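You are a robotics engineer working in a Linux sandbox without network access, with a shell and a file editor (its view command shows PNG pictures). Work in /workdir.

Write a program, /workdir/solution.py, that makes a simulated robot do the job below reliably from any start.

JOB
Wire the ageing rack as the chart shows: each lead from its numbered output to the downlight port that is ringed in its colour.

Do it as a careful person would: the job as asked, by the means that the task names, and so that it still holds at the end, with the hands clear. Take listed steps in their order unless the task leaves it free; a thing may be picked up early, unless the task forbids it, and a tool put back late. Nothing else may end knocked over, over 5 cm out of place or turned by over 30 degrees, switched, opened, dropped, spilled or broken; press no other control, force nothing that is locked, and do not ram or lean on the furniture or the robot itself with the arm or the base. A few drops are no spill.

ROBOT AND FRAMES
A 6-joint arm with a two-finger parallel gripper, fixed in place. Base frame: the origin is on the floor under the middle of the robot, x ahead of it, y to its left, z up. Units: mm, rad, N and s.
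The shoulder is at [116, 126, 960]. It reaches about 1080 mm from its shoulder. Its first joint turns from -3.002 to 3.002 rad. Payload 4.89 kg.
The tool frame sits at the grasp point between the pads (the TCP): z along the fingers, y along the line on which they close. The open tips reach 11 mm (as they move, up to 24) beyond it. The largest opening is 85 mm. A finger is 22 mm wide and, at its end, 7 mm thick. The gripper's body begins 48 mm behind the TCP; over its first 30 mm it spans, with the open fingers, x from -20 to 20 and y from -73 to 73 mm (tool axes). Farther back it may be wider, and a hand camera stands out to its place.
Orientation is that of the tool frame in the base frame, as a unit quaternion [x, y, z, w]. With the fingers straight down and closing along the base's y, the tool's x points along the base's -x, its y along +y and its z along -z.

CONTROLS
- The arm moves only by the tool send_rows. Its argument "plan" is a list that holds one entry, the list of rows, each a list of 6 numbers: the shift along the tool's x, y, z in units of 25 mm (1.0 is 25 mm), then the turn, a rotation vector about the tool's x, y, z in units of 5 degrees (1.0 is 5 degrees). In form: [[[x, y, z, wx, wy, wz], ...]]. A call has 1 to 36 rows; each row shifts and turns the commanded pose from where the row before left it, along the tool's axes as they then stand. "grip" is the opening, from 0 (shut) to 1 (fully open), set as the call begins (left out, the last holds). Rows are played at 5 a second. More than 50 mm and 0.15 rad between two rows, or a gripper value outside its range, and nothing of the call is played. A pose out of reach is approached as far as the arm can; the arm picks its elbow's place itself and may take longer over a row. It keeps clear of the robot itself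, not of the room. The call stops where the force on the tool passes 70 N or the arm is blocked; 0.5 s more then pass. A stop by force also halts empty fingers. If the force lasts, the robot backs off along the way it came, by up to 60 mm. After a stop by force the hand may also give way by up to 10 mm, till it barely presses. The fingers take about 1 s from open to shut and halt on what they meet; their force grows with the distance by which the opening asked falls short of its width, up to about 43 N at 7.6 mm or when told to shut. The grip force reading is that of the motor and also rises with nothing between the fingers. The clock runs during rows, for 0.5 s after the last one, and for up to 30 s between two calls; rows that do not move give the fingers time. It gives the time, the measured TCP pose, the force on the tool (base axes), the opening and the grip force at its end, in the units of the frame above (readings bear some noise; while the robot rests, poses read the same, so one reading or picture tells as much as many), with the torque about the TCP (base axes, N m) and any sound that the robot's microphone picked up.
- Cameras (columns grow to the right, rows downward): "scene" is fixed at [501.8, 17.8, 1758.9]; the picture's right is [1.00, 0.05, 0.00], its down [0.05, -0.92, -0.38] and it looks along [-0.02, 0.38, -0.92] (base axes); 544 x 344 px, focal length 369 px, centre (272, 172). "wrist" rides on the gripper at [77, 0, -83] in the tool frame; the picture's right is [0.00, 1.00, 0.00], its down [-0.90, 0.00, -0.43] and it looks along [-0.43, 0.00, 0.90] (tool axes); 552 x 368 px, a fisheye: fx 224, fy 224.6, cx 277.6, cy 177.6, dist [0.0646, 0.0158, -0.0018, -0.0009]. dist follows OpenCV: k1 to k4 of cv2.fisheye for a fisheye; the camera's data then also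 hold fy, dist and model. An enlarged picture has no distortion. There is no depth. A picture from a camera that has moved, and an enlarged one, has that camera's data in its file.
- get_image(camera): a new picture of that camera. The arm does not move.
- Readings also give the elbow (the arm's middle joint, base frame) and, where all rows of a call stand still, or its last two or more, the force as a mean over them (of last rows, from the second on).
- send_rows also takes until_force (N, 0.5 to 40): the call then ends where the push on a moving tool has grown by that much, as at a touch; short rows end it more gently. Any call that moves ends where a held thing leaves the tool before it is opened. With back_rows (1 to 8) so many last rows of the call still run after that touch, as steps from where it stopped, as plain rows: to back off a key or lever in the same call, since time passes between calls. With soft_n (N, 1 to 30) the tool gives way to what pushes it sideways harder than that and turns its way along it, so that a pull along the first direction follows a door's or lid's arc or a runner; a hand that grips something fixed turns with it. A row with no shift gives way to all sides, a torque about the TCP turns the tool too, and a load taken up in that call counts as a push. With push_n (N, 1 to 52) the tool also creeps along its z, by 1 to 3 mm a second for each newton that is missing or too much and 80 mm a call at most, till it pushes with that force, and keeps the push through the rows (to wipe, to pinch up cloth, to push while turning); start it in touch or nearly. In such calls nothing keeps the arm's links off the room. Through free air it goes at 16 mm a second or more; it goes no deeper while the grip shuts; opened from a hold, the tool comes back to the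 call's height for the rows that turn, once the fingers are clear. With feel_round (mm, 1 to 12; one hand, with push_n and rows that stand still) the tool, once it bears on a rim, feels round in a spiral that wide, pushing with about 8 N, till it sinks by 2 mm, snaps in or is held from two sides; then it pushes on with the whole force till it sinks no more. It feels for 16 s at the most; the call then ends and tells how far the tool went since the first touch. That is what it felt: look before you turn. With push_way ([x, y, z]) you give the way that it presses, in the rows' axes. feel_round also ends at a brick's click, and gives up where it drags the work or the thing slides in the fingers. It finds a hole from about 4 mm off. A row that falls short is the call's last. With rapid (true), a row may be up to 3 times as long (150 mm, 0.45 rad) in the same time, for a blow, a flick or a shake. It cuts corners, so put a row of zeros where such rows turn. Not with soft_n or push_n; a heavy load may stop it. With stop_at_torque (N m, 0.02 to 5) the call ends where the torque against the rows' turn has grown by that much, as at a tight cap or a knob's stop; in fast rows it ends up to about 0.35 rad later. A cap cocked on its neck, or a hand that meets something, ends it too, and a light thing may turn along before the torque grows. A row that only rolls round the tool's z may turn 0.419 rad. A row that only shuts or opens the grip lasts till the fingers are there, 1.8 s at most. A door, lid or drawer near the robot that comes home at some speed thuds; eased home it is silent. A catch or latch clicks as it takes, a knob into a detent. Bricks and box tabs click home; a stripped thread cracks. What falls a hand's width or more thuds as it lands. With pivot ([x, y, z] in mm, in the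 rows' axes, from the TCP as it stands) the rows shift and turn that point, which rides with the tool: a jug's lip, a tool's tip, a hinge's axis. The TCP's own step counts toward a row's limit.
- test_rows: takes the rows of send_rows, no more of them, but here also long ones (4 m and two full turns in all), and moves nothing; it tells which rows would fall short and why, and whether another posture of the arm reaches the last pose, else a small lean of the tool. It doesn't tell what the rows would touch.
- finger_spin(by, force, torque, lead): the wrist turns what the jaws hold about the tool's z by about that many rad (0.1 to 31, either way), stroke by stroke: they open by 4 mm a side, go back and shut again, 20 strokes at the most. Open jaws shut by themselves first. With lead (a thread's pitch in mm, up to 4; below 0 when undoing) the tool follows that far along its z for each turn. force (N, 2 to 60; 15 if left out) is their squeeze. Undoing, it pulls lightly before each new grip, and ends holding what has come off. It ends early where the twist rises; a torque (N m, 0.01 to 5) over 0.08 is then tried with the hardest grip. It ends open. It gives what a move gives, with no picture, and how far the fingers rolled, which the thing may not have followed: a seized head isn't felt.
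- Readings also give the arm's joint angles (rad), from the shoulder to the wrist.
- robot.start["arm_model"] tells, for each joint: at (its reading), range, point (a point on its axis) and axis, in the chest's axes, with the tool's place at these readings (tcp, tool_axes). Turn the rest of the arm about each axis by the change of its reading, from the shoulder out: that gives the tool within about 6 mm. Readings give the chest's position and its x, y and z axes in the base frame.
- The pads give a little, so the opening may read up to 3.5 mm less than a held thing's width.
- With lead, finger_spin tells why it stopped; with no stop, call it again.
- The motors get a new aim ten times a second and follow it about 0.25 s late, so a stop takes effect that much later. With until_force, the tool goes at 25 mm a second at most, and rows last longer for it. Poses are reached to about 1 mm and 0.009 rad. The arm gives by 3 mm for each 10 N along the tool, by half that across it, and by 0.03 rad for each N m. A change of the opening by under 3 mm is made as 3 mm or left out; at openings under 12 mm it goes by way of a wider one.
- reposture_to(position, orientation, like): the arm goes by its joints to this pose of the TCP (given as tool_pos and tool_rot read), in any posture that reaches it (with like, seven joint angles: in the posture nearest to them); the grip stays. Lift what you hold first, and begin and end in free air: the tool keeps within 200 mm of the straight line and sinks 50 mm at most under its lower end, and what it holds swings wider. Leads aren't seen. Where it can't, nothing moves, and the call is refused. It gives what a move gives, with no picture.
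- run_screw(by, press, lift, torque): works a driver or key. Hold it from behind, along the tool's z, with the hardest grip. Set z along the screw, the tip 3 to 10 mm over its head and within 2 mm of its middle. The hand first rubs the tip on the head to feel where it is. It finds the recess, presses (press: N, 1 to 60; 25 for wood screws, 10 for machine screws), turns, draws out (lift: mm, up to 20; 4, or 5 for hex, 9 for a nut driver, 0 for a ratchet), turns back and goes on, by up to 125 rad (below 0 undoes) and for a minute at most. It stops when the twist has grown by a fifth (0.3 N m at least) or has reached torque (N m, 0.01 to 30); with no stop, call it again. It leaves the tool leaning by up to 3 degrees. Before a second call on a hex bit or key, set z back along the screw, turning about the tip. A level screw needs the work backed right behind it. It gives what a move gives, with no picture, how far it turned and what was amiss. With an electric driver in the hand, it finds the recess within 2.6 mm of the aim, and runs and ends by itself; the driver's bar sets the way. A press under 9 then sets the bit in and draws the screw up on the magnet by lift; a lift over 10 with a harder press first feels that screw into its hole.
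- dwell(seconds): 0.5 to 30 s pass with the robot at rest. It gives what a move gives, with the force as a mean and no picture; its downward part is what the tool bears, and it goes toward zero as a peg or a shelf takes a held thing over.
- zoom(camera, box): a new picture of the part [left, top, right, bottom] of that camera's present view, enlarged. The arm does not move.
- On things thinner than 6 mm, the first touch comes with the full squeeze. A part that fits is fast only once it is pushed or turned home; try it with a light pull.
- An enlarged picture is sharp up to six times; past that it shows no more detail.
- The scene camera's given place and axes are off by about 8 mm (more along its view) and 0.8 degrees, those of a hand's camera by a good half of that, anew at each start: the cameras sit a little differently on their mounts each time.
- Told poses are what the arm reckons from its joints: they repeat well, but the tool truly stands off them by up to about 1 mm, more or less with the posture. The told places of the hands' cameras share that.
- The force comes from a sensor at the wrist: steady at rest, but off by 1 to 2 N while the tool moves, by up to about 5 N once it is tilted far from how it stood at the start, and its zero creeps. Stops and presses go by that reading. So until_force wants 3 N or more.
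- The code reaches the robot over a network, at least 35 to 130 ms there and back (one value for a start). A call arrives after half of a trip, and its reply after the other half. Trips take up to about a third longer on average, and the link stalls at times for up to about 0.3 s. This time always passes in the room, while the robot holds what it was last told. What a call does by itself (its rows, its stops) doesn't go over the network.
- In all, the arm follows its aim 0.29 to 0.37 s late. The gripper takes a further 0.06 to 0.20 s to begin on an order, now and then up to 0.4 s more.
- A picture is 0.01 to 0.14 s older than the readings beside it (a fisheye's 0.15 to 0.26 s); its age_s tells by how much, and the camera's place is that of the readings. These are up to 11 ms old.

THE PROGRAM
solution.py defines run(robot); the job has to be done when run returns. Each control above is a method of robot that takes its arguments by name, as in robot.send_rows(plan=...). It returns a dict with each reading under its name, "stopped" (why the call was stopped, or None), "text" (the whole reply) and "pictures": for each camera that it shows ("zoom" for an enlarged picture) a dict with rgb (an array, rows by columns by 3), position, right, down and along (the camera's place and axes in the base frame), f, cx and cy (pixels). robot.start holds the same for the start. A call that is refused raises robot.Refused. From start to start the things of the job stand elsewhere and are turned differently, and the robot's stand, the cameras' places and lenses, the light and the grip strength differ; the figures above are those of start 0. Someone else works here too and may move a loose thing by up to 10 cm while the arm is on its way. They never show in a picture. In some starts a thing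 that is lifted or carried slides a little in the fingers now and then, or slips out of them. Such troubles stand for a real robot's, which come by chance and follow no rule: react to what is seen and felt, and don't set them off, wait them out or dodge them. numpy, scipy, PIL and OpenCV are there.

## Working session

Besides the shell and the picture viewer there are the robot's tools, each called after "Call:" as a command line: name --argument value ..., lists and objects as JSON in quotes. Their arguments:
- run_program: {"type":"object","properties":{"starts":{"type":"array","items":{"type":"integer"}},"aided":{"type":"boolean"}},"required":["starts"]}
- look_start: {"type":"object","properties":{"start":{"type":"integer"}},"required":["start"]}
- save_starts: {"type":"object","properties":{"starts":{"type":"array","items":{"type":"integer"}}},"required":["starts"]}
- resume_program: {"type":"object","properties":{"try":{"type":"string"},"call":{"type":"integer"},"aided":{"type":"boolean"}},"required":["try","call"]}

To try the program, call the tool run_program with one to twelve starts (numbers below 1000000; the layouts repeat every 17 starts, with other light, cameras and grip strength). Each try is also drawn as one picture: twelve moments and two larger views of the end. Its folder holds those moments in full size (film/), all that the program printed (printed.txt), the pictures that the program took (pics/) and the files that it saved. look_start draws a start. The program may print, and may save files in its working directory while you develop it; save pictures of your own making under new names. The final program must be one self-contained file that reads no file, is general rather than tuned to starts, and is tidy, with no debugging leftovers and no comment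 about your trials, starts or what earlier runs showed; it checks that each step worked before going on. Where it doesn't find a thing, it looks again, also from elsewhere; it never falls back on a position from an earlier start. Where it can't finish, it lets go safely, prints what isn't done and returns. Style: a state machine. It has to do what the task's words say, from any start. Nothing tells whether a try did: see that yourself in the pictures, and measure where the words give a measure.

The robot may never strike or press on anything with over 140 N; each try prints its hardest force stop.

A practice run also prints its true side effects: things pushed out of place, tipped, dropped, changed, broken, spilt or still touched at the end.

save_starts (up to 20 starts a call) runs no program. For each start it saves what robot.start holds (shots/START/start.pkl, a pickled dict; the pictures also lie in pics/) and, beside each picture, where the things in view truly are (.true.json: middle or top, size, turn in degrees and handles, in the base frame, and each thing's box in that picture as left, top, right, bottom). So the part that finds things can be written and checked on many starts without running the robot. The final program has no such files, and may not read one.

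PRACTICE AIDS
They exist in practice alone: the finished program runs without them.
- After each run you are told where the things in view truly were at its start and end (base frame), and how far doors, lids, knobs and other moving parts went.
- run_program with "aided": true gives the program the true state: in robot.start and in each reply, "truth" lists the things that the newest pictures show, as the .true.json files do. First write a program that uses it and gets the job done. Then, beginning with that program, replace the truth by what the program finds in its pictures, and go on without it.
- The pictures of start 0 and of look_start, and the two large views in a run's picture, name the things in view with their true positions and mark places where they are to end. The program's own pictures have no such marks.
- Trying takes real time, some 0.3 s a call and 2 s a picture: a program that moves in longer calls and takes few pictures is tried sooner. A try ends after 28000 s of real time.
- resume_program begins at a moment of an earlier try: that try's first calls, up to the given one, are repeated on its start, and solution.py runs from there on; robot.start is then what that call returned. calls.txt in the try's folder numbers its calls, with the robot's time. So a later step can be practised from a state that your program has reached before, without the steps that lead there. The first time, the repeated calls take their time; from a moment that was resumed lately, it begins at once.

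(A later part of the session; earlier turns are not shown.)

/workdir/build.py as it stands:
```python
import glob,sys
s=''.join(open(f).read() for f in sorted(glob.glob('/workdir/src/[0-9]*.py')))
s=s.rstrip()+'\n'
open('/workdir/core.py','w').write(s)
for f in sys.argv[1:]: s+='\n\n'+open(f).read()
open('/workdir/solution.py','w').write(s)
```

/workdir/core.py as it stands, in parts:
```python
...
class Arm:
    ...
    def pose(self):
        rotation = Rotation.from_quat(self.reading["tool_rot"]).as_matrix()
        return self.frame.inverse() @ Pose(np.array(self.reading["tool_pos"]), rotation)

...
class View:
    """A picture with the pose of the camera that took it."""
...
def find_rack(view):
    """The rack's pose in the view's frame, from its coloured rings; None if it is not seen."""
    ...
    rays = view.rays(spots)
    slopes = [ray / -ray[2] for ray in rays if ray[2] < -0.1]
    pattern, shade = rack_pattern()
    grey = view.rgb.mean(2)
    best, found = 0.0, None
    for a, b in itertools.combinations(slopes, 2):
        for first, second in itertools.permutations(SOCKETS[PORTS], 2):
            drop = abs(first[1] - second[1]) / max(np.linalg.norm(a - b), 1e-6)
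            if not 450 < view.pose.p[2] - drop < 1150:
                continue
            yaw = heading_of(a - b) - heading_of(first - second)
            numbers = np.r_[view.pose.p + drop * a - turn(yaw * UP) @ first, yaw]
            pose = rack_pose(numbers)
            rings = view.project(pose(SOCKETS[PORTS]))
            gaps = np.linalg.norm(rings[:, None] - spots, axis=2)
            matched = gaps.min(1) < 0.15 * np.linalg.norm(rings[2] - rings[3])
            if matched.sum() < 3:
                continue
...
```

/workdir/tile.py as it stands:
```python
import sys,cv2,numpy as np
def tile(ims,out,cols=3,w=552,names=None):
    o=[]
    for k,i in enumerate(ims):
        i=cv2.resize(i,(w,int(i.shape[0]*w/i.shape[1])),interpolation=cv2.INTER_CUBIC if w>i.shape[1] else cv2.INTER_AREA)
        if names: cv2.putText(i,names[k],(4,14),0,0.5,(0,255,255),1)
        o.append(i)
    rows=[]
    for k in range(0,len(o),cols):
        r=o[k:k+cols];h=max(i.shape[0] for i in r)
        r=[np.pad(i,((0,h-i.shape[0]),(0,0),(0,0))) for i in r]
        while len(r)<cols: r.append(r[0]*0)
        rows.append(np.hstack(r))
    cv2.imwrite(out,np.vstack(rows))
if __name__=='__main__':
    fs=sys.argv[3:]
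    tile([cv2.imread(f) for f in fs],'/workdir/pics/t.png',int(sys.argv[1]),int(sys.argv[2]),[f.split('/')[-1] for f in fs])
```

Call:
run_program --starts '[1,3,4,5,8,9,10,16]'

```text
start 1: the program crashed; ended at 3 s after 2 calls; force stops 0; side effects: none; picture: runs/006_start1/film.png
truly, at the start (base frame, mm): red lead middle [552.0, 327.0, 743.0]; red plug middle [674.0, 321.0, 746.0], turned -105.0 degrees; red plug middle [660.0, 271.0, 746.0], turned -105.0 degrees; yellow lead middle [597.0, 473.0, 743.0]; yellow plug middle [718.0, 472.0, 746.0], turned -103.0 degrees; yellow plug middle [706.0, 421.0, 746.0], turned -103.0 degrees; blue lead middle [620.0, 40.0, 743.0]; blue plug middle [727.0, 97.0, 746.0], turned -75.0 degrees; blue plug middle [741.0, 46.0, 746.0], turned -75.0 degrees; green lead middle [631.0, 238.0, 743.0]; green plug middle [755.0, 245.0, 746.0], turned -104.0 degrees; green plug middle [743.0, 195.0, 746.0], turned -104.0 degrees; black lead middle [599.0, -114.0, 743.0]; black plug middle [718.0, -92.0, 746.0], turned -91.0 degrees; black plug middle [717.0, -145.0, 746.0], turned -93.0 degrees; orange lead middle [565.0, -47.0, 744.0]
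truly, at the end (base frame, mm): red lead middle [552.0, 327.0, 743.0]; red plug middle [674.0, 321.0, 746.0], turned -105.0 degrees; red plug middle [660.0, 271.0, 746.0], turned -105.0 degrees; yellow lead middle [597.0, 473.0, 743.0]; yellow plug middle [718.0, 472.0, 746.0], turned -103.0 degrees; yellow plug middle [706.0, 421.0, 746.0], turned -103.0 degrees; blue lead middle [620.0, 40.0, 743.0]; blue plug middle [727.0, 97.0, 746.0], turned -75.0 degrees; blue plug middle [741.0, 46.0, 746.0], turned -75.0 degrees; green lead middle [631.0, 238.0, 743.0]; green plug middle [755.0, 245.0, 746.0], turned -104.0 degrees; green plug middle [743.0, 195.0, 746.0], turned -104.0 degrees; black lead middle [599.0, -114.0, 743.0]; black plug middle [718.0, -92.0, 746.0], turned -91.0 degrees; black plug middle [717.0, -145.0, 746.0], turned -93.0 degrees; orange lead middle [565.0, -47.0, 744.0]
[823.49649485  84.73530582 746.77495269]
Traceback (most recent call last):
  File "solution.py", line 475, in run
    arm.frame=arm.frame@find_rack(w)
              ~~~~~~~~~^~~~~~~~~~~~~
  File "solution.py", line 92, in __matmul__
    return Pose(self.p + self.R @ other.p, self.R @ other.R)
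                                  ^^^^^^^
AttributeError: 'NoneType' object has no attribute 'p'

start 3: the program crashed; ended at 4 s after 2 calls; force stops 0; side effects: none; picture: runs/006_start3/film.png
truly, at the start (base frame, mm): red lead middle [253.0, 465.0, 743.0]; red plug middle [326.0, 561.0, 746.0], turned -47.0 degrees; red plug middle [361.0, 524.0, 746.0], turned -52.0 degrees; yellow lead middle [175.0, 503.0, 743.0]; yellow plug middle [220.0, 627.0, 746.0], turned -25.0 degrees; yellow plug middle [252.0, 580.0, 746.0], turned -28.0 degrees; blue lead middle [482.0, 318.0, 743.0]; blue plug middle [516.0, 435.0, 746.0], turned -28.0 degrees; blue plug middle [561.0, 410.0, 746.0], turned -28.0 degrees; green lead middle [372.0, 460.0, 743.0]; green plug middle [477.0, 523.0, 746.0], turned -71.0 degrees; green plug middle [493.0, 474.0, 746.0], turned -71.0 degrees; black lead middle [478.0, 164.0, 742.0]; black plug middle [574.0, 239.0, 746.0], turned -65.0 degrees; black plug middle [597.0, 192.0, 746.0], turned -65.0 degrees; orange lead middle [595.0, 199.0, 746.0]
truly, at the end (base frame, mm): red lead middle [253.0, 465.0, 743.0]; red plug middle [326.0, 561.0, 746.0], turned -47.0 degrees; red plug middle [361.0, 524.0, 746.0], turned -52.0 degrees; yellow lead middle [175.0, 503.0, 743.0]; yellow plug middle [220.0, 627.0, 746.0], turned -25.0 degrees; yellow plug middle [252.0, 580.0, 746.0], turned -28.0 degrees; blue lead middle [482.0, 318.0, 743.0]; blue plug middle [516.0, 435.0, 746.0], turned -28.0 degrees; blue plug middle [561.0, 410.0, 746.0], turned -28.0 degrees; green lead middle [372.0, 460.0, 743.0]; green plug middle [477.0, 523.0, 746.0], turned -71.0 degrees; green plug middle [493.0, 474.0,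 746.0], turned -71.0 degrees; black lead middle [478.0, 164.0, 742.0]; black plug middle [574.0, 239.0, 746.0], turned -65.0 degrees; black plug middle [597.0, 192.0, 746.0], turned -65.0 degrees; orange lead middle [595.0, 199.0, 746.0]
[600.04026795 485.19541578 745.56107789]
Traceback (most recent call last):
  File "solution.py", line 475, in run
    arm.frame=arm.frame@find_rack(w)
              ~~~~~~~~~^~~~~~~~~~~~~
  File "solution.py", line 92, in __matmul__
    return Pose(self.p + self.R @ other.p, self.R @ other.R)
                                  ^^^^^^^
AttributeError: 'NoneType' object has no attribute 'p'

start 4: the program crashed; ended at 4 s after 2 calls; force stops 0; side effects: none; picture: runs/006_start4/film.png
truly, at the start (base frame, mm): red lead middle [432.0, 585.0, 743.0]; red plug middle [499.0, 687.0, 746.0], turned -47.0 degrees; red plug middle [535.0, 650.0, 746.0], turned -46.0 degrees; yellow lead middle [370.0, 545.0, 744.0]; yellow plug middle [369.0, 667.0, 746.0], turned -12.0 degrees; yellow plug middle [420.0, 655.0, 746.0], turned -14.0 degrees; blue lead middle [555.0, 445.0, 745.0]; blue plug middle [662.0, 496.0, 746.0], turned -78.0 degrees; blue plug middle [679.0, 442.0, 746.0], turned -78.0 degrees; green lead middle [584.0, 474.0, 743.0]; green plug middle [593.0, 598.0, 746.0], turned -18.0 degrees; green plug middle [643.0, 577.0, 746.0], turned -15.0 degrees; black lead middle [742.0, 201.0, 743.0]; black plug middle [748.0, 323.0, 746.0], turned -16.0 degrees; black plug middle [798.0, 309.0, 746.0], turned -16.0 degrees; orange lead middle [686.0, 328.0, 743.0]
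truly, at the end (base frame, mm): red lead middle [432.0, 585.0, 743.0]; red plug middle [499.0, 687.0, 746.0], turned -47.0 degrees; red plug middle [535.0, 650.0, 746.0], turned -46.0 degrees; yellow lead middle [370.0, 545.0, 744.0]; yellow plug middle [369.0, 667.0, 746.0], turned -12.0 degrees; yellow plug middle [420.0, 655.0, 746.0], turned -14.0 degrees; blue lead middle [555.0, 445.0, 745.0]; blue plug middle [662.0, 496.0, 746.0], turned -78.0 degrees; blue plug middle [679.0, 442.0, 746.0], turned -78.0 degrees; green lead middle [584.0, 474.0, 743.0]; green plug middle [593.0, 598.0, 746.0], turned -18.0 degrees; green plug middle [643.0, 577.0, 746.0], turned -15.0 degrees; black lead middle [742.0, 201.0, 743.0]; black plug middle [748.0, 323.0, 746.0], turned -16.0 degrees; black plug middle [798.0, 309.0, 746.0], turned -16.0 degrees; orange lead middle [686.0, 328.0, 743.0]
[727.93327517 565.18613945 721.92066955]
Traceback (most recent call last):
  File "solution.py", line 475, in run
    arm.frame=arm.frame@find_rack(w)
              ~~~~~~~~~^~~~~~~~~~~~~
  File "solution.py", line 92, in __matmul__
    return Pose(self.p + self.R @ other.p, self.R @ other.R)
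                                  ^^^^^^^
AttributeError: 'NoneType' object has no attribute 'p'

start 5: the program crashed; ended at 3 s after 2 calls; force stops 0; side effects: none; picture: runs/006_start5/film.png
truly, at the start (base frame, mm): red lead middle [451.0, 546.0, 743.0]; red plug middle [447.0, 668.0, 746.0], turned -11.0 degrees; red plug middle [498.0, 658.0, 746.0], turned -11.0 degrees; yellow lead middle [229.0, 653.0, 743.0]; yellow plug middle [306.0, 746.0, 746.0], turned -52.0 degrees; yellow plug middle [338.0, 705.0, 746.0], turned -52.0 degrees; blue lead middle [510.0, 439.0, 743.0]; blue plug middle [598.0, 522.0, 746.0], turned -57.0 degrees; blue plug middle [626.0, 478.0, 746.0], turned -58.0 degrees; green lead middle [437.0, 373.0, 744.0]; green plug middle [485.0, 487.0, 747.0], turned -34.0 degrees; green plug middle [533.0, 448.0, 746.0], turned -38.0 degrees; black lead middle [634.0, 277.0, 743.0]; black plug middle [733.0, 344.0, 746.0], turned -62.0 degrees; black plug middle [754.0, 301.0, 746.0], turned -73.0 degrees; orange lead middle [553.0, 318.0, 743.0]
truly, at the end (base frame, mm): red lead middle [451.0, 546.0, 743.0]; red plug middle [447.0, 668.0, 746.0], turned -11.0 degrees; red plug middle [498.0, 658.0, 746.0], turned -11.0 degrees; yellow lead middle [229.0, 653.0, 743.0]; yellow plug middle [306.0, 746.0, 746.0], turned -52.0 degrees; yellow plug middle [338.0, 705.0, 746.0], turned -52.0 degrees; blue lead middle [510.0, 439.0, 743.0]; blue plug middle [598.0, 522.0, 746.0], turned -57.0 degrees; blue plug middle [626.0, 478.0, 746.0], turned -58.0 degrees; green lead middle [437.0, 373.0, 744.0]; green plug middle [485.0, 487.0, 747.0], turned -34.0 degrees; green plug middle [533.0, 448.0,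 746.0], turned -38.0 degrees; black lead middle [634.0, 277.0, 743.0]; black plug middle [733.0, 344.0, 746.0], turned -62.0 degrees; black plug middle [754.0, 301.0, 746.0], turned -73.0 degrees; orange lead middle [553.0, 318.0, 743.0]
[653.41800037 567.02950763 754.56895218]
Traceback (most recent call last):
  File "solution.py", line 475, in run
    arm.frame=arm.frame@find_rack(w)
              ~~~~~~~~~^~~~~~~~~~~~~
  File "solution.py", line 92, in __matmul__
    return Pose(self.p + self.R @ other.p, self.R @ other.R)
                                  ^^^^^^^
AttributeError: 'NoneType' object has no attribute 'p'

start 8: the program crashed; ended at 4 s after 2 calls; force stops 0; side effects: none; picture: runs/006_start8/film.png
truly, at the start (base frame, mm): red lead middle [347.0, 680.0, 743.0]; red plug middle [420.0, 780.0, 746.0], turned -44.0 degrees; red plug middle [447.0, 742.0, 746.0], turned -47.0 degrees; yellow lead middle [172.0, 733.0, 743.0]; yellow plug middle [254.0, 822.0, 746.0], turned -55.0 degrees; yellow plug middle [284.0, 780.0, 746.0], turned -55.0 degrees; blue lead middle [487.0, 516.0, 744.0]; blue plug middle [557.0, 615.0, 746.0], turned -47.0 degrees; blue plug middle [591.0, 578.0, 746.0], turned -51.0 degrees; green lead middle [428.0, 621.0, 744.0]; green plug middle [511.0, 709.0, 746.0], turned 140.0 degrees; green plug middle [531.0, 668.0, 746.0], turned 108.0 degrees; black lead middle [622.0, 328.0, 743.0]; black plug middle [697.0, 416.0, 746.0], turned -43.0 degrees; black plug middle [735.0, 381.0, 746.0], turned -43.0 degrees; orange lead middle [513.0, 457.0, 743.0]
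truly, at the end (base frame, mm): red lead middle [347.0, 680.0, 743.0]; red plug middle [420.0, 780.0, 746.0], turned -44.0 degrees; red plug middle [447.0, 742.0, 746.0], turned -47.0 degrees; yellow lead middle [172.0, 733.0, 743.0]; yellow plug middle [254.0, 822.0, 746.0], turned -55.0 degrees; yellow plug middle [284.0, 780.0, 746.0], turned -55.0 degrees; blue lead middle [487.0, 516.0, 744.0]; blue plug middle [557.0, 615.0, 746.0], turned -47.0 degrees; blue plug middle [591.0, 578.0, 746.0], turned -51.0 degrees; green lead middle [428.0, 621.0, 744.0]; green plug middle [511.0, 709.0, 746.0], turned 140.0 degrees; green plug middle [531.0, 668.0, 746.0], turned 108.0 degrees; black lead middle [622.0, 328.0, 743.0]; black plug middle [697.0, 416.0, 746.0], turned -43.0 degrees; black plug middle [735.0, 381.0, 746.0], turned -43.0 degrees; orange lead middle [513.0, 457.0, 743.0]
[620.50941633 672.18074118 739.37010527]
Traceback (most recent call last):
  File "solution.py", line 475, in run
    arm.frame=arm.frame@find_rack(w)
              ~~~~~~~~~^~~~~~~~~~~~~
  File "solution.py", line 92, in __matmul__
    return Pose(self.p + self.R @ other.p, self.R @ other.R)
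                                  ^^^^^^^
AttributeError: 'NoneType' object has no attribute 'p'

start 9: the program crashed; ended at 4 s after 2 calls; force stops 0; side effects: none; picture: runs/006_start9/film.png
truly, at the start (base frame, mm): red lead middle [433.0, 422.0, 743.0]; red plug middle [445.0, 544.0, 746.0], turned -16.0 degrees; red plug middle [496.0, 525.0, 746.0], turned -16.0 degrees; yellow lead middle [259.0, 475.0, 742.0]; yellow plug middle [326.0, 576.0, 746.0], turned -46.0 degrees; yellow plug middle [362.0, 538.0, 746.0], turned -46.0 degrees; blue lead middle [492.0, 316.0, 743.0]; blue plug middle [587.0, 393.0, 746.0], turned -63.0 degrees; blue plug middle [610.0, 347.0, 746.0], turned -63.0 degrees; green lead middle [445.0, 375.0, 744.0]; green plug middle [515.0, 475.0, 746.0], turned -49.0 degrees; green plug middle [550.0, 435.0, 746.0], turned -50.0 degrees; black lead middle [777.0, 121.0, 745.0]; black plug middle [768.0, 239.0, 746.0], turned -12.0 degrees; black plug middle [822.0, 238.0, 746.0], turned -14.0 degrees; orange lead middle [608.0, 273.0, 743.0]
truly, at the end (base frame, mm): red lead middle [433.0, 422.0, 743.0]; red plug middle [445.0, 544.0, 746.0], turned -16.0 degrees; red plug middle [496.0, 525.0, 746.0], turned -16.0 degrees; yellow lead middle [259.0, 475.0, 742.0]; yellow plug middle [326.0, 576.0, 746.0], turned -46.0 degrees; yellow plug middle [362.0, 538.0, 746.0], turned -46.0 degrees; blue lead middle [492.0, 316.0, 743.0]; blue plug middle [587.0, 393.0, 746.0], turned -63.0 degrees; blue plug middle [610.0, 347.0, 746.0], turned -63.0 degrees; green lead middle [445.0, 375.0, 744.0]; green plug middle [515.0, 475.0, 746.0], turned -49.0 degrees; green plug middle [550.0, 435.0,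 746.0], turned -50.0 degrees; black lead middle [777.0, 121.0, 745.0]; black plug middle [768.0, 239.0, 746.0], turned -12.0 degrees; black plug middle [822.0, 238.0, 746.0], turned -14.0 degrees; orange lead middle [608.0, 273.0, 743.0]
[699.31558219 449.19412372 747.77352198]
Traceback (most recent call last):
  File "solution.py", line 475, in run
    arm.frame=arm.frame@find_rack(w)
              ~~~~~~~~~^~~~~~~~~~~~~
  File "solution.py", line 92, in __matmul__
    return Pose(self.p + self.R @ other.p, self.R @ other.R)
                                  ^^^^^^^
AttributeError: 'NoneType' object has no attribute 'p'

start 10: the program crashed; ended at 5 s after 2 calls; force stops 0; side effects: none; picture: runs/006_start10/film.png
truly, at the start (base frame, mm): red lead middle [369.0, 521.0, 744.0]; red plug middle [363.0, 640.0, 746.0], turned -13.0 degrees; red plug middle [402.0, 638.0, 746.0], turned 0.0 degrees; yellow lead middle [304.0, 684.0, 743.0]; yellow plug middle [329.0, 802.0, 746.0], turned -24.0 degrees; yellow plug middle [376.0, 781.0, 746.0], turned -24.0 degrees; blue lead middle [551.0, 483.0, 743.0]; blue plug middle [595.0, 596.0, 746.0], turned -34.0 degrees; blue plug middle [639.0, 567.0, 746.0], turned -34.0 degrees; green lead middle [411.0, 570.0, 744.0]; green plug middle [489.0, 669.0, 746.0], turned -53.0 degrees; green plug middle [517.0, 621.0, 746.0], turned -45.0 degrees; black lead middle [517.0, 341.0, 742.0]; black plug middle [614.0, 417.0, 746.0], turned -64.0 degrees; black plug middle [634.0, 368.0, 746.0], turned -64.0 degrees; orange lead middle [597.0, 419.0, 743.0]
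truly, at the end (base frame, mm): red lead middle [369.0, 521.0, 744.0]; red plug middle [363.0, 640.0, 746.0], turned -13.0 degrees; red plug middle [402.0, 638.0, 746.0], turned 0.0 degrees; yellow lead middle [304.0, 684.0, 743.0]; yellow plug middle [329.0, 802.0, 746.0], turned -24.0 degrees; yellow plug middle [376.0, 781.0, 746.0], turned -24.0 degrees; blue lead middle [551.0, 483.0, 743.0]; blue plug middle [595.0, 596.0, 746.0], turned -34.0 degrees; blue plug middle [639.0, 567.0, 746.0], turned -34.0 degrees; green lead middle [411.0, 570.0, 744.0]; green plug middle [489.0, 669.0, 746.0], turned -53.0 degrees; green plug middle [517.0, 621.0, 746.0], turned -45.0 degrees; black lead middle [517.0, 341.0, 742.0]; black plug middle [614.0, 417.0, 746.0], turned -64.0 degrees; black plug middle [634.0, 368.0, 746.0], turned -64.0 degrees; orange lead middle [597.0, 419.0, 743.0]
[646.38742679 643.22809827 729.59729817]
Traceback (most recent call last):
  File "solution.py", line 475, in run
    arm.frame=arm.frame@find_rack(w)
              ~~~~~~~~~^~~~~~~~~~~~~
  File "solution.py", line 92, in __matmul__
    return Pose(self.p + self.R @ other.p, self.R @ other.R)
                                  ^^^^^^^
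AttributeError: 'NoneType' object has no attribute 'p'

start 16: the program crashed; ended at 3 s after 2 calls; force stops 0; side effects: none; picture: runs/006_start16/film.png
truly, at the start (base frame, mm): red lead middle [299.0, 456.0, 743.0]; red plug middle [353.0, 567.0, 746.0], turned -37.0 degrees; red plug middle [392.0, 532.0, 746.0], turned -40.0 degrees; yellow lead middle [184.0, 672.0, 743.0]; yellow plug middle [228.0, 784.0, 746.0], turned -34.0 degrees; yellow plug middle [272.0, 755.0, 746.0], turned -34.0 degrees; blue lead middle [455.0, 423.0, 743.0]; blue plug middle [517.0, 527.0, 746.0], turned -43.0 degrees; blue plug middle [555.0, 492.0, 746.0], turned -43.0 degrees; green lead middle [381.0, 498.0, 743.0]; green plug middle [424.0, 611.0, 746.0], turned -33.0 degrees; green plug middle [468.0, 584.0, 746.0], turned -33.0 degrees; black lead middle [614.0, 215.0, 743.0]; black plug middle [631.0, 335.0, 746.0], turned -20.0 degrees; black plug middle [679.0, 317.0, 746.0], turned -20.0 degrees; orange lead middle [505.0, 339.0, 743.0]
truly, at the end (base frame, mm): red lead middle [299.0, 456.0, 743.0]; red plug middle [353.0, 567.0, 746.0], turned -37.0 degrees; red plug middle [392.0, 532.0, 746.0], turned -40.0 degrees; yellow lead middle [184.0, 672.0, 743.0]; yellow plug middle [228.0, 784.0, 746.0], turned -34.0 degrees; yellow plug middle [272.0, 755.0, 746.0], turned -34.0 degrees; blue lead middle [455.0, 423.0, 743.0]; blue plug middle [517.0, 527.0, 746.0], turned -43.0 degrees; blue plug middle [555.0, 492.0, 746.0], turned -43.0 degrees; green lead middle [381.0, 498.0, 743.0]; green plug middle [424.0, 611.0, 746.0], turned -33.0 degrees; green plug middle [468.0, 584.0, 746.0], turned -33.0 degrees; black lead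 middle [614.0, 215.0, 743.0]; black plug middle [631.0, 335.0, 746.0], turned -20.0 degrees; black plug middle [679.0, 317.0, 746.0], turned -20.0 degrees; orange lead middle [505.0, 339.0, 743.0]
[591.05968523 565.07689484 737.34903195]
Traceback (most recent call last):
  File "solution.py", line 475, in run
    arm.frame=arm.frame@find_rack(w)
              ~~~~~~~~~^~~~~~~~~~~~~
  File "solution.py", line 92, in __matmul__
    return Pose(self.p + self.R @ other.p, self.R @ other.R)
                                  ^^^^^^^
AttributeError: 'NoneType' object has no attribute 'p'
```

```bash
cd /workdir; ls runs; for d in runs/00[6-9]* runs/01*; do tail -n 5 $d/printed.txt; done
```

```text
002_start0
003_start0
004_start0
005_start14
006_start1
006_start10
006_start16
006_start3
006_start4
006_start5
006_start8
006_start9
              ~~~~~~~~~^~~~~~~~~~~~~
  File "solution.py", line 92, in __matmul__
    return Pose(self.p + self.R @ other.p, self.R @ other.R)
                                  ^^^^^^^
AttributeError: 'NoneType' object has no attribute 'p'
              ~~~~~~~~~^~~~~~~~~~~~~
  File "solution.py", line 92, in __matmul__
    return Pose(self.p + self.R @ other.p, self.R @ other.R)
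                                  ^^^^^^^
AttributeError: 'NoneType' object has no attribute 'p'
              ~~~~~~~~~^~~~~~~~~~~~~
  File "solution.py", line 92, in __matmul__
    return Pose(self.p + self.R @ other.p, self.R @ other.R)
                                  ^^^^^^^
AttributeError: 'NoneType' object has no attribute 'p'
              ~~~~~~~~~^~~~~~~~~~~~~
  File "solution.py", line 92, in __matmul__
    return Pose(self.p + self.R @ other.p, self.R @ other.R)
                                  ^^^^^^^
AttributeError: 'NoneType' object has no attribute 'p'
              ~~~~~~~~~^~~~~~~~~~~~~
  File "solution.py", line 92, in __matmul__
    return Pose(self.p + self.R @ other.p, self.R @ other.R)
                                  ^^^^^^^
AttributeError: 'NoneType' object has no attribute 'p'
              ~~~~~~~~~^~~~~~~~~~~~~
  File "solution.py", line 92, in __matmul__
    return Pose(self.p + self.R @ other.p, self.R @ other.R)
                                  ^^^^^^^
AttributeError: 'NoneType' object has no attribute 'p'
              ~~~~~~~~~^~~~~~~~~~~~~
  File "solution.py", line 92, in __matmul__
    return Pose(self.p + self.R @ other.p, self.R @ other.R)
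                                  ^^^^^^^
AttributeError: 'NoneType' object has no attribute 'p'
              ~~~~~~~~~^~~~~~~~~~~~~
  File "solution.py", line 92, in __matmul__
    return Pose(self.p + self.R @ other.p, self.R @ other.R)
                                  ^^^^^^^
AttributeError: 'NoneType' object has no attribute 'p'tail: cannot open 'runs/01*/printed.txt' for reading: No such file or directory
```

```bash
cd /workdir; python3 - <<'E'
s=open('src/30_rack.py').read()
s=s.replace("""            if not 450 < view.pose.p[2] - drop < 1150:
""","""            if not 150 < drop < 1800:
""")
open('src/30_rack.py','w').write(s)
E
python3 build.py exp1.py; cat > util.py <<'E'
import json,cv2,numpy as np,pickle,glob
from core import *
from tile import tile
np.set_printoptions(precision=2,suppress=True,linewidth=200,legacy='1.25')
def load(f):
    d=json.load(open(f[:-4]+'.json'));d['rgb']=cv2.imread(f)[:,:,::-1];return View(d)
E
python3 -c "
from util import *
for f in sorted(glob.glob('runs/006*/pics/00[1-9]_wrist.png')):
    r=find_rack(load(f));print(f,r and r.p)
print([find_rack(View(pickle.load(open(f'shots/{s}/start.pkl','rb'))['pictures']['scene'])).p[2].round() for s in range(17)])
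"
```

```text
runs/006_start1/pics/002_wrist.png [810.01  89.27 746.79]
runs/006_start10/pics/002_wrist.png [669.84 629.02 738.94]
runs/006_start16/pics/002_wrist.png [590.59 564.71 738.96]
runs/006_start3/pics/002_wrist.png [590.05 491.5  738.88]
runs/006_start4/pics/002_wrist.png [728.66 560.18 746.01]
runs/006_start5/pics/002_wrist.png [656.15 554.48 747.3 ]
runs/006_start8/pics/002_wrist.png [626.77 666.79 741.63]
runs/006_start9/pics/002_wrist.png [690.88 454.33 741.73]
[753.0, 747.0, 734.0, 746.0, 722.0, 755.0, 743.0, 756.0, 739.0, 748.0, 730.0, 777.0, 747.0, 732.0, 743.0, 751.0, 737.0]
```

Call:
run_program --starts '[1,4,5,8,10,16]'

```text
start 1: the program ran to its end; ended at 31 s after 20 calls; force stops 0; side effects: none; picture: runs/007_start1/film.png
truly, at the start (base frame, mm): red lead middle [552.0, 327.0, 743.0]; red plug middle [674.0, 321.0, 746.0], turned -105.0 degrees; red plug middle [660.0, 271.0, 746.0], turned -105.0 degrees; yellow lead middle [597.0, 473.0, 743.0]; yellow plug middle [718.0, 472.0, 746.0], turned -103.0 degrees; yellow plug middle [706.0, 421.0, 746.0], turned -103.0 degrees; blue lead middle [620.0, 40.0, 743.0]; blue plug middle [727.0, 97.0, 746.0], turned -75.0 degrees; blue plug middle [741.0, 46.0, 746.0], turned -75.0 degrees; green lead middle [631.0, 238.0, 743.0]; green plug middle [755.0, 245.0, 746.0], turned -104.0 degrees; green plug middle [743.0, 195.0, 746.0], turned -104.0 degrees; black lead middle [599.0, -114.0, 743.0]; black plug middle [718.0, -92.0, 746.0], turned -91.0 degrees; black plug middle [717.0, -145.0, 746.0], turned -93.0 degrees; orange lead middle [565.0, -47.0, 744.0]
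truly, at the end (base frame, mm): red lead middle [552.0, 327.0, 743.0]; red plug middle [674.0, 321.0, 746.0], turned -105.0 degrees; red plug middle [660.0, 271.0, 746.0], turned -105.0 degrees; yellow lead middle [597.0, 473.0, 743.0]; yellow plug middle [718.0, 472.0, 746.0], turned -103.0 degrees; yellow plug middle [706.0, 421.0, 746.0], turned -103.0 degrees; blue lead middle [620.0, 40.0, 743.0]; blue plug middle [727.0, 97.0, 746.0], turned -75.0 degrees; blue plug middle [741.0, 46.0, 746.0], turned -75.0 degrees; green lead middle [631.0, 238.0, 743.0]; green plug middle [755.0, 245.0, 746.0], turned -104.0 degrees; green plug middle [743.0, 195.0, 746.0], turned -104.0 degrees; black lead middle [599.0, -114.0, 743.0]; black plug middle [718.0, -92.0, 746.0], turned -91.0 degrees; black plug middle [717.0, -145.0, 746.0], turned -93.0 degrees; orange lead middle [565.0, -47.0, 744.0]
[823.49649485  84.73530582 746.77495269]
[810.13113038  89.08966154 746.65388778]
[0.276, 0.894, 0.0, 0.756, 1.653, 1.574, 0.105] 0.10489201498760538
[-0.063, 0.721, 0.0, 1.257, 1.972, 1.566, 1.157] 1.1564017823148387
[-0.068, 0.574, 0.0, 1.648, 2.66, 1.548, -0.056] -0.055844427328954886
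[-0.059, 0.716, 0.0, 1.265, 1.981, 1.567, -1.279] -1.280256742226654
[-0.374, 0.723, 0.0, 1.112, 1.831, 1.573, -0.201] -0.20162844045530726
0.26963469257952966 0.25818971668286395 [815.4161893   79.81245886 741.32249668] 0.02471274844800385 [-5.12381881  0.66434347  7.71623809] [-0.25785552 -0.38634487 -0.22945037]
[[7, 8, 9, 10], [0, 1, 2, 3, 4, 5, 6], [0, 1, 2, 3, 4, 5, 6], [0, 1, 2, 3, 4, 5, 10], [11, 12, 13]]
[146.5 159.  161.5]
{0: 7, 2: 8, 4: 9, 3: 10, 6: 11, 1: 12, 5: 13}
22.093899488449097

start 4: the program ran to its end; ended at 32 s after 20 calls; force stops 0; side effects: none; picture: runs/007_start4/film.png
truly, at the start (base frame, mm): red lead middle [432.0, 585.0, 743.0]; red plug middle [499.0, 687.0, 746.0], turned -47.0 degrees; red plug middle [535.0, 650.0, 746.0], turned -46.0 degrees; yellow lead middle [370.0, 545.0, 744.0]; yellow plug middle [369.0, 667.0, 746.0], turned -12.0 degrees; yellow plug middle [420.0, 655.0, 746.0], turned -14.0 degrees; blue lead middle [555.0, 445.0, 745.0]; blue plug middle [662.0, 496.0, 746.0], turned -78.0 degrees; blue plug middle [679.0, 442.0, 746.0], turned -78.0 degrees; green lead middle [584.0, 474.0, 743.0]; green plug middle [593.0, 598.0, 746.0], turned -18.0 degrees; green plug middle [643.0, 577.0, 746.0], turned -15.0 degrees; black lead middle [742.0, 201.0, 743.0]; black plug middle [748.0, 323.0, 746.0], turned -16.0 degrees; black plug middle [798.0, 309.0, 746.0], turned -16.0 degrees; orange lead middle [686.0, 328.0, 743.0]
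truly, at the end (base frame, mm): red lead middle [432.0, 585.0, 743.0]; red plug middle [499.0, 687.0, 746.0], turned -47.0 degrees; red plug middle [535.0, 650.0, 746.0], turned -46.0 degrees; yellow lead middle [370.0, 545.0, 744.0]; yellow plug middle [369.0, 667.0, 746.0], turned -12.0 degrees; yellow plug middle [420.0, 655.0, 746.0], turned -14.0 degrees; blue lead middle [555.0, 445.0, 745.0]; blue plug middle [662.0, 496.0, 746.0], turned -78.0 degrees; blue plug middle [679.0, 442.0, 746.0], turned -78.0 degrees; green lead middle [584.0, 474.0, 743.0]; green plug middle [593.0, 598.0, 746.0], turned -18.0 degrees; green plug middle [643.0, 577.0, 746.0], turned -15.0 degrees; black lead middle [742.0, 201.0, 743.0]; black plug middle [748.0, 323.0, 746.0], turned -16.0 degrees; black plug middle [798.0, 309.0, 746.0], turned -16.0 degrees; orange lead middle [686.0, 328.0, 743.0]
[727.93327517 565.18613945 721.92066955]
[728.53734169 560.21907953 746.00964635]
[0.843, 1.059, 0.0, 0.442, 1.497, 1.574, -0.122] -0.12421997747316797
[0.539, 1.049, 0.0, 0.648, 1.698, 1.567, 0.969] 0.9674684730231582
[0.508, 0.815, 0.0, 1.206, 2.442, 1.447, -0.258] -0.25954245701008644
[0.543, 1.042, 0.0, 0.66, 1.705, 1.571, -1.473] -1.4732032287051893
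[0.284, 1.112, 0.0, 0.387, 1.499, 1.574, -0.335] -0.335717140246156
0.1855347340034541 0.1842581821418321 [732.17641293 561.55928793 740.58299056] 44.931223345843684 [ 0.26815654 -1.33916506  6.34303276] [-0.10268326 -0.36457759  0.41941008]
[[7, 8, 9, 10], [0, 1, 2, 3, 4, 5, 6], [0, 1, 2, 3, 4, 5, 6], [0, 1, 2, 3, 4, 5, 6], [11, 12, 13]]
[150.  163.  164.5]
{0: 7, 2: 8, 4: 9, 3: 10, 6: 11, 1: 12, 5: 13}
22.108204126358032

start 5: the program ran to its end; ended at 32 s after 20 calls; force stops 0; side effects: none; picture: runs/007_start5/film.png
truly, at the start (base frame, mm): red lead middle [451.0, 546.0, 743.0]; red plug middle [447.0, 668.0, 746.0], turned -11.0 degrees; red plug middle [498.0, 658.0, 746.0], turned -11.0 degrees; yellow lead middle [229.0, 653.0, 743.0]; yellow plug middle [306.0, 746.0, 746.0], turned -52.0 degrees; yellow plug middle [338.0, 705.0, 746.0], turned -52.0 degrees; blue lead middle [510.0, 439.0, 743.0]; blue plug middle [598.0, 522.0, 746.0], turned -57.0 degrees; blue plug middle [626.0, 478.0, 746.0], turned -58.0 degrees; green lead middle [437.0, 373.0, 744.0]; green plug middle [485.0, 487.0, 747.0], turned -34.0 degrees; green plug middle [533.0, 448.0, 746.0], turned -38.0 degrees; black lead middle [634.0, 277.0, 743.0]; black plug middle [733.0, 344.0, 746.0], turned -62.0 degrees; black plug middle [754.0, 301.0, 746.0], turned -73.0 degrees; orange lead middle [553.0, 318.0, 743.0]
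truly, at the end (base frame, mm): red lead middle [451.0, 546.0, 743.0]; red plug middle [447.0, 668.0, 746.0], turned -11.0 degrees; red plug middle [498.0, 658.0, 746.0], turned -11.0 degrees; yellow lead middle [229.0, 653.0, 743.0]; yellow plug middle [306.0, 746.0, 746.0], turned -52.0 degrees; yellow plug middle [338.0, 705.0, 746.0], turned -52.0 degrees; blue lead middle [510.0, 439.0, 743.0]; blue plug middle [598.0, 522.0, 746.0], turned -57.0 degrees; blue plug middle [626.0, 478.0, 746.0], turned -58.0 degrees; green lead middle [437.0, 373.0, 744.0]; green plug middle [485.0, 487.0, 747.0], turned -34.0 degrees; green plug middle [533.0, 448.0, 746.0], turned -38.0 degrees; black lead middle [634.0, 277.0, 743.0]; black plug middle [733.0, 344.0, 746.0], turned -62.0 degrees; black plug middle [754.0, 301.0, 746.0], turned -73.0 degrees; orange lead middle [553.0, 318.0, 743.0]
[653.41800037 567.02950763 754.56895218]
[656.16120193 554.61050043 747.46675553]
[0.906, 0.956, 0.0, 0.641, 1.604, 1.571, -0.051] -0.051920181710199534
[0.581, 0.862, 0.0, 0.997, 1.857, 1.574, 1.018] 1.0149537706924867
[0.553, 0.686, 0.0, 1.442, 2.557, 1.473, -0.213] -0.21145849210524972
[0.583, 0.86, 0.0, 0.998, 1.855, 1.567, -1.419] -1.4181152239128512
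[0.309, 1.018, 0.0, 0.571, 1.585, 1.569, -0.311] -0.31117673821901165
0.2595162197912032 0.25422146930362716 [661.36755187 562.26761806 739.93682603] 45.00730585866652 [-1.36602079  3.72919482 11.02031304] [-0.05601199  0.21504314  0.08204416]
[[7, 8, 9, 10], [0, 1, 2, 3, 4, 5, 6, 11], [0, 1, 2, 3, 4, 5, 6], [0, 1, 2, 3, 4, 5, 6], [11, 12, 13]]
[158.5 174.5 172.5]
{0: 7, 2: 8, 4: 9, 3: 10, 6: 11, 1: 12, 5: 13}
23.588504314422607

start 8: the program ran to its end; ended at 32 s after 20 calls; force stops 0; side effects: none; picture: runs/007_start8/film.png
truly, at the start (base frame, mm): red lead middle [347.0, 680.0, 743.0]; red plug middle [420.0, 780.0, 746.0], turned -44.0 degrees; red plug middle [447.0, 742.0, 746.0], turned -47.0 degrees; yellow lead middle [172.0, 733.0, 743.0]; yellow plug middle [254.0, 822.0, 746.0], turned -55.0 degrees; yellow plug middle [284.0, 780.0, 746.0], turned -55.0 degrees; blue lead middle [487.0, 516.0, 744.0]; blue plug middle [557.0, 615.0, 746.0], turned -47.0 degrees; blue plug middle [591.0, 578.0, 746.0], turned -51.0 degrees; green lead middle [428.0, 621.0, 744.0]; green plug middle [511.0, 709.0, 746.0], turned 140.0 degrees; green plug middle [531.0, 668.0, 746.0], turned 108.0 degrees; black lead middle [622.0, 328.0, 743.0]; black plug middle [697.0, 416.0, 746.0], turned -43.0 degrees; black plug middle [735.0, 381.0, 746.0], turned -43.0 degrees; orange lead middle [513.0, 457.0, 743.0]
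truly, at the end (base frame, mm): red lead middle [347.0, 680.0, 743.0]; red plug middle [420.0, 780.0, 746.0], turned -44.0 degrees; red plug middle [447.0, 742.0, 746.0], turned -47.0 degrees; yellow lead middle [172.0, 733.0, 743.0]; yellow plug middle [254.0, 822.0, 746.0], turned -55.0 degrees; yellow plug middle [284.0, 780.0, 746.0], turned -55.0 degrees; blue lead middle [487.0, 516.0, 744.0]; blue plug middle [557.0, 615.0, 746.0], turned -47.0 degrees; blue plug middle [591.0, 578.0, 746.0], turned -51.0 degrees; green lead middle [428.0, 621.0, 744.0]; green plug middle [511.0, 709.0, 746.0], turned 140.0 degrees; green plug middle [531.0, 668.0, 746.0], turned 108.0 degrees; black lead middle [622.0, 328.0, 743.0]; black plug middle [697.0, 416.0, 746.0], turned -43.0 degrees; black plug middle [735.0, 381.0, 746.0], turned -43.0 degrees; orange lead middle [513.0, 457.0, 743.0]
[620.50941633 672.18074118 739.37010527]
[626.76925262 666.78751164 741.45015867]
[0.997, 1.089, 0.0, 0.4, 1.489, 1.573, 0.037] 0.036304329133829076
[0.712, 1.066, 0.0, 0.621, 1.688, 1.571, 1.14] 1.1387085202596454
[0.703, 0.827, 0.0, 1.201, 2.461, 1.539, -0.075] -0.07381161286022521
[0.712, 1.061, 0.0, 0.632, 1.696, 1.564, -1.297] -1.296910647736064
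[0.442, 1.114, 0.0, 0.398, 1.517, 1.574, -0.175] -0.17509493687688182
0.36469780335141877 0.36649474803692783 [626.25260663 668.28294741 740.05978212] 44.94054676493046 [ 0.65878018 -4.04345981  1.76049276] [-0.54123136 -0.04046204  0.18307647]
[[7, 8, 9, 10], [0, 1, 2, 3, 4, 5, 6], [0, 1, 2, 3, 4, 5, 6], [0, 1, 2, 3, 4, 5, 6], [11, 12, 13]]
[150.5 166.  167. ]
{0: 7, 2: 8, 4: 9, 3: 10, 6: 11, 1: 12, 5: 13}
22.93218493461609

start 10: the program ran to its end; ended at 33 s after 20 calls; force stops 0; side effects: none; picture: runs/007_start10/film.png
truly, at the start (base frame, mm): red lead middle [369.0, 521.0, 744.0]; red plug middle [363.0, 640.0, 746.0], turned -13.0 degrees; red plug middle [402.0, 638.0, 746.0], turned 0.0 degrees; yellow lead middle [304.0, 684.0, 743.0]; yellow plug middle [329.0, 802.0, 746.0], turned -24.0 degrees; yellow plug middle [376.0, 781.0, 746.0], turned -24.0 degrees; blue lead middle [551.0, 483.0, 743.0]; blue plug middle [595.0, 596.0, 746.0], turned -34.0 degrees; blue plug middle [639.0, 567.0, 746.0], turned -34.0 degrees; green lead middle [411.0, 570.0, 744.0]; green plug middle [489.0, 669.0, 746.0], turned -53.0 degrees; green plug middle [517.0, 621.0, 746.0], turned -45.0 degrees; black lead middle [517.0, 341.0, 742.0]; black plug middle [614.0, 417.0, 746.0], turned -64.0 degrees; black plug middle [634.0, 368.0, 746.0], turned -64.0 degrees; orange lead middle [597.0, 419.0, 743.0]
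truly, at the end (base frame, mm): red lead middle [369.0, 521.0, 744.0]; red plug middle [363.0, 640.0, 746.0], turned -13.0 degrees; red plug middle [402.0, 638.0, 746.0], turned 0.0 degrees; yellow lead middle [304.0, 684.0, 743.0]; yellow plug middle [329.0, 802.0, 746.0], turned -24.0 degrees; yellow plug middle [376.0, 781.0, 746.0], turned -24.0 degrees; blue lead middle [551.0, 483.0, 743.0]; blue plug middle [595.0, 596.0, 746.0], turned -34.0 degrees; blue plug middle [639.0, 567.0, 746.0], turned -34.0 degrees; green lead middle [411.0, 570.0, 744.0]; green plug middle [489.0, 669.0, 746.0], turned -53.0 degrees; green plug middle [517.0, 621.0, 746.0], turned -45.0 degrees; black lead middle [517.0, 341.0, 742.0]; black plug middle [614.0, 417.0, 746.0], turned -64.0 degrees; black plug middle [634.0, 368.0, 746.0], turned -64.0 degrees; orange lead middle [597.0, 419.0, 743.0]
[646.38742679 643.22809827 729.59729817]
[670.18384638 628.5507366  738.88731473]
[0.935, 1.059, 0.0, 0.463, 1.524, 1.573, -0.024] -0.024326339066620347
[0.646, 1.072, 0.0, 0.62, 1.691, 1.573, 1.079] 1.0785923665383361
[0.627, 0.831, 0.0, 1.201, 2.463, 1.506, -0.141] -0.13966616903275536
[0.646, 1.066, 0.0, 0.628, 1.691, 1.567, -1.36] -1.3591592846967941
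[0.375, 1.091, 0.0, 0.452, 1.546, 1.566, -0.241] -0.23968130064175266
0.1403290833521112 0.14187145871081838 [661.16051232 633.03036243 739.89192869] 44.99994543557274 [ 5.64160294 -0.15972642 -1.63965538] [0.46725041 0.29382008 0.01440357]
[[7, 8, 9, 10], [0, 1, 2, 3, 4, 5, 6, 11], [0, 1, 2, 3, 4, 5, 6], [0, 1, 2, 3, 4, 5, 6], [11, 12, 13]]
[175.5 195.  197. ]
{0: 7, 2: 8, 4: 9, 3: 10, 6: 11, 1: 12, 5: 13}
22.897207498550415

start 16: the program ran to its end; ended at 31 s after 20 calls; force stops 0; side effects: none; picture: runs/007_start16/film.png
truly, at the start (base frame, mm): red lead middle [299.0, 456.0, 743.0]; red plug middle [353.0, 567.0, 746.0], turned -37.0 degrees; red plug middle [392.0, 532.0, 746.0], turned -40.0 degrees; yellow lead middle [184.0, 672.0, 743.0]; yellow plug middle [228.0, 784.0, 746.0], turned -34.0 degrees; yellow plug middle [272.0, 755.0, 746.0], turned -34.0 degrees; blue lead middle [455.0, 423.0, 743.0]; blue plug middle [517.0, 527.0, 746.0], turned -43.0 degrees; blue plug middle [555.0, 492.0, 746.0], turned -43.0 degrees; green lead middle [381.0, 498.0, 743.0]; green plug middle [424.0, 611.0, 746.0], turned -33.0 degrees; green plug middle [468.0, 584.0, 746.0], turned -33.0 degrees; black lead middle [614.0, 215.0, 743.0]; black plug middle [631.0, 335.0, 746.0], turned -20.0 degrees; black plug middle [679.0, 317.0, 746.0], turned -20.0 degrees; orange lead middle [505.0, 339.0, 743.0]
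truly, at the end (base frame, mm): red lead middle [299.0, 456.0, 743.0]; red plug middle [353.0, 567.0, 746.0], turned -37.0 degrees; red plug middle [392.0, 532.0, 746.0], turned -40.0 degrees; yellow lead middle [184.0, 672.0, 743.0]; yellow plug middle [228.0, 784.0, 746.0], turned -34.0 degrees; yellow plug middle [272.0, 755.0, 746.0], turned -34.0 degrees; blue lead middle [455.0, 423.0, 743.0]; blue plug middle [517.0, 527.0, 746.0], turned -43.0 degrees; blue plug middle [555.0, 492.0, 746.0], turned -43.0 degrees; green lead middle [381.0, 498.0, 743.0]; green plug middle [424.0, 611.0, 746.0], turned -33.0 degrees; green plug middle [468.0, 584.0, 746.0], turned -33.0 degrees; black lead middle [614.0, 215.0, 743.0]; black plug middle [631.0, 335.0, 746.0], turned -20.0 degrees; black plug middle [679.0, 317.0, 746.0], turned -20.0 degrees; orange lead middle [505.0, 339.0, 743.0]
[591.05968523 565.07689484 737.34903195]
[590.50839049 564.56156275 738.73953818]
[0.977, 0.883, 0.0, 0.799, 1.682, 1.574, 0.014] 0.013826048189633575
[0.639, 0.771, 0.0, 1.185, 1.953, 1.567, 1.072] 1.071723795698554
[0.621, 0.618, 0.0, 1.59, 2.641, 1.508, -0.148] -0.1487526852974986
[0.642, 0.771, 0.0, 1.187, 1.955, 1.569, -1.37] -1.370004526012006
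[0.346, 0.829, 0.0, 0.944, 1.777, 1.569, -0.267] -0.2683454611239127
0.16780214354190548 0.1674493974741722 [590.4606601  562.86040764 740.98886837] 45.024857429650964 [ 1.67907012 -1.69220358 -2.3647246 ] [-0.16067213 -0.34120022 -0.00534751]
[[7, 8, 9, 10], [0, 1, 2, 3, 4, 5, 6], [0, 1, 2, 3, 4, 5, 6], [0, 1, 2, 3, 4, 5, 6], [11, 12, 13]]
[131.5 150.5 160. ]
{0: 7, 2: 8, 4: 9, 3: 10, 6: 11, 1: 12, 5: 13}
22.753511428833008
```

```bash
cd /workdir; python3 tile.py 6 320 $(for k in 6 7 8 9; do for d in runs/007*; do ls $d/pics/*zoom.png | sed -n ${k}p; done; done)
```

```text
(no output)
```

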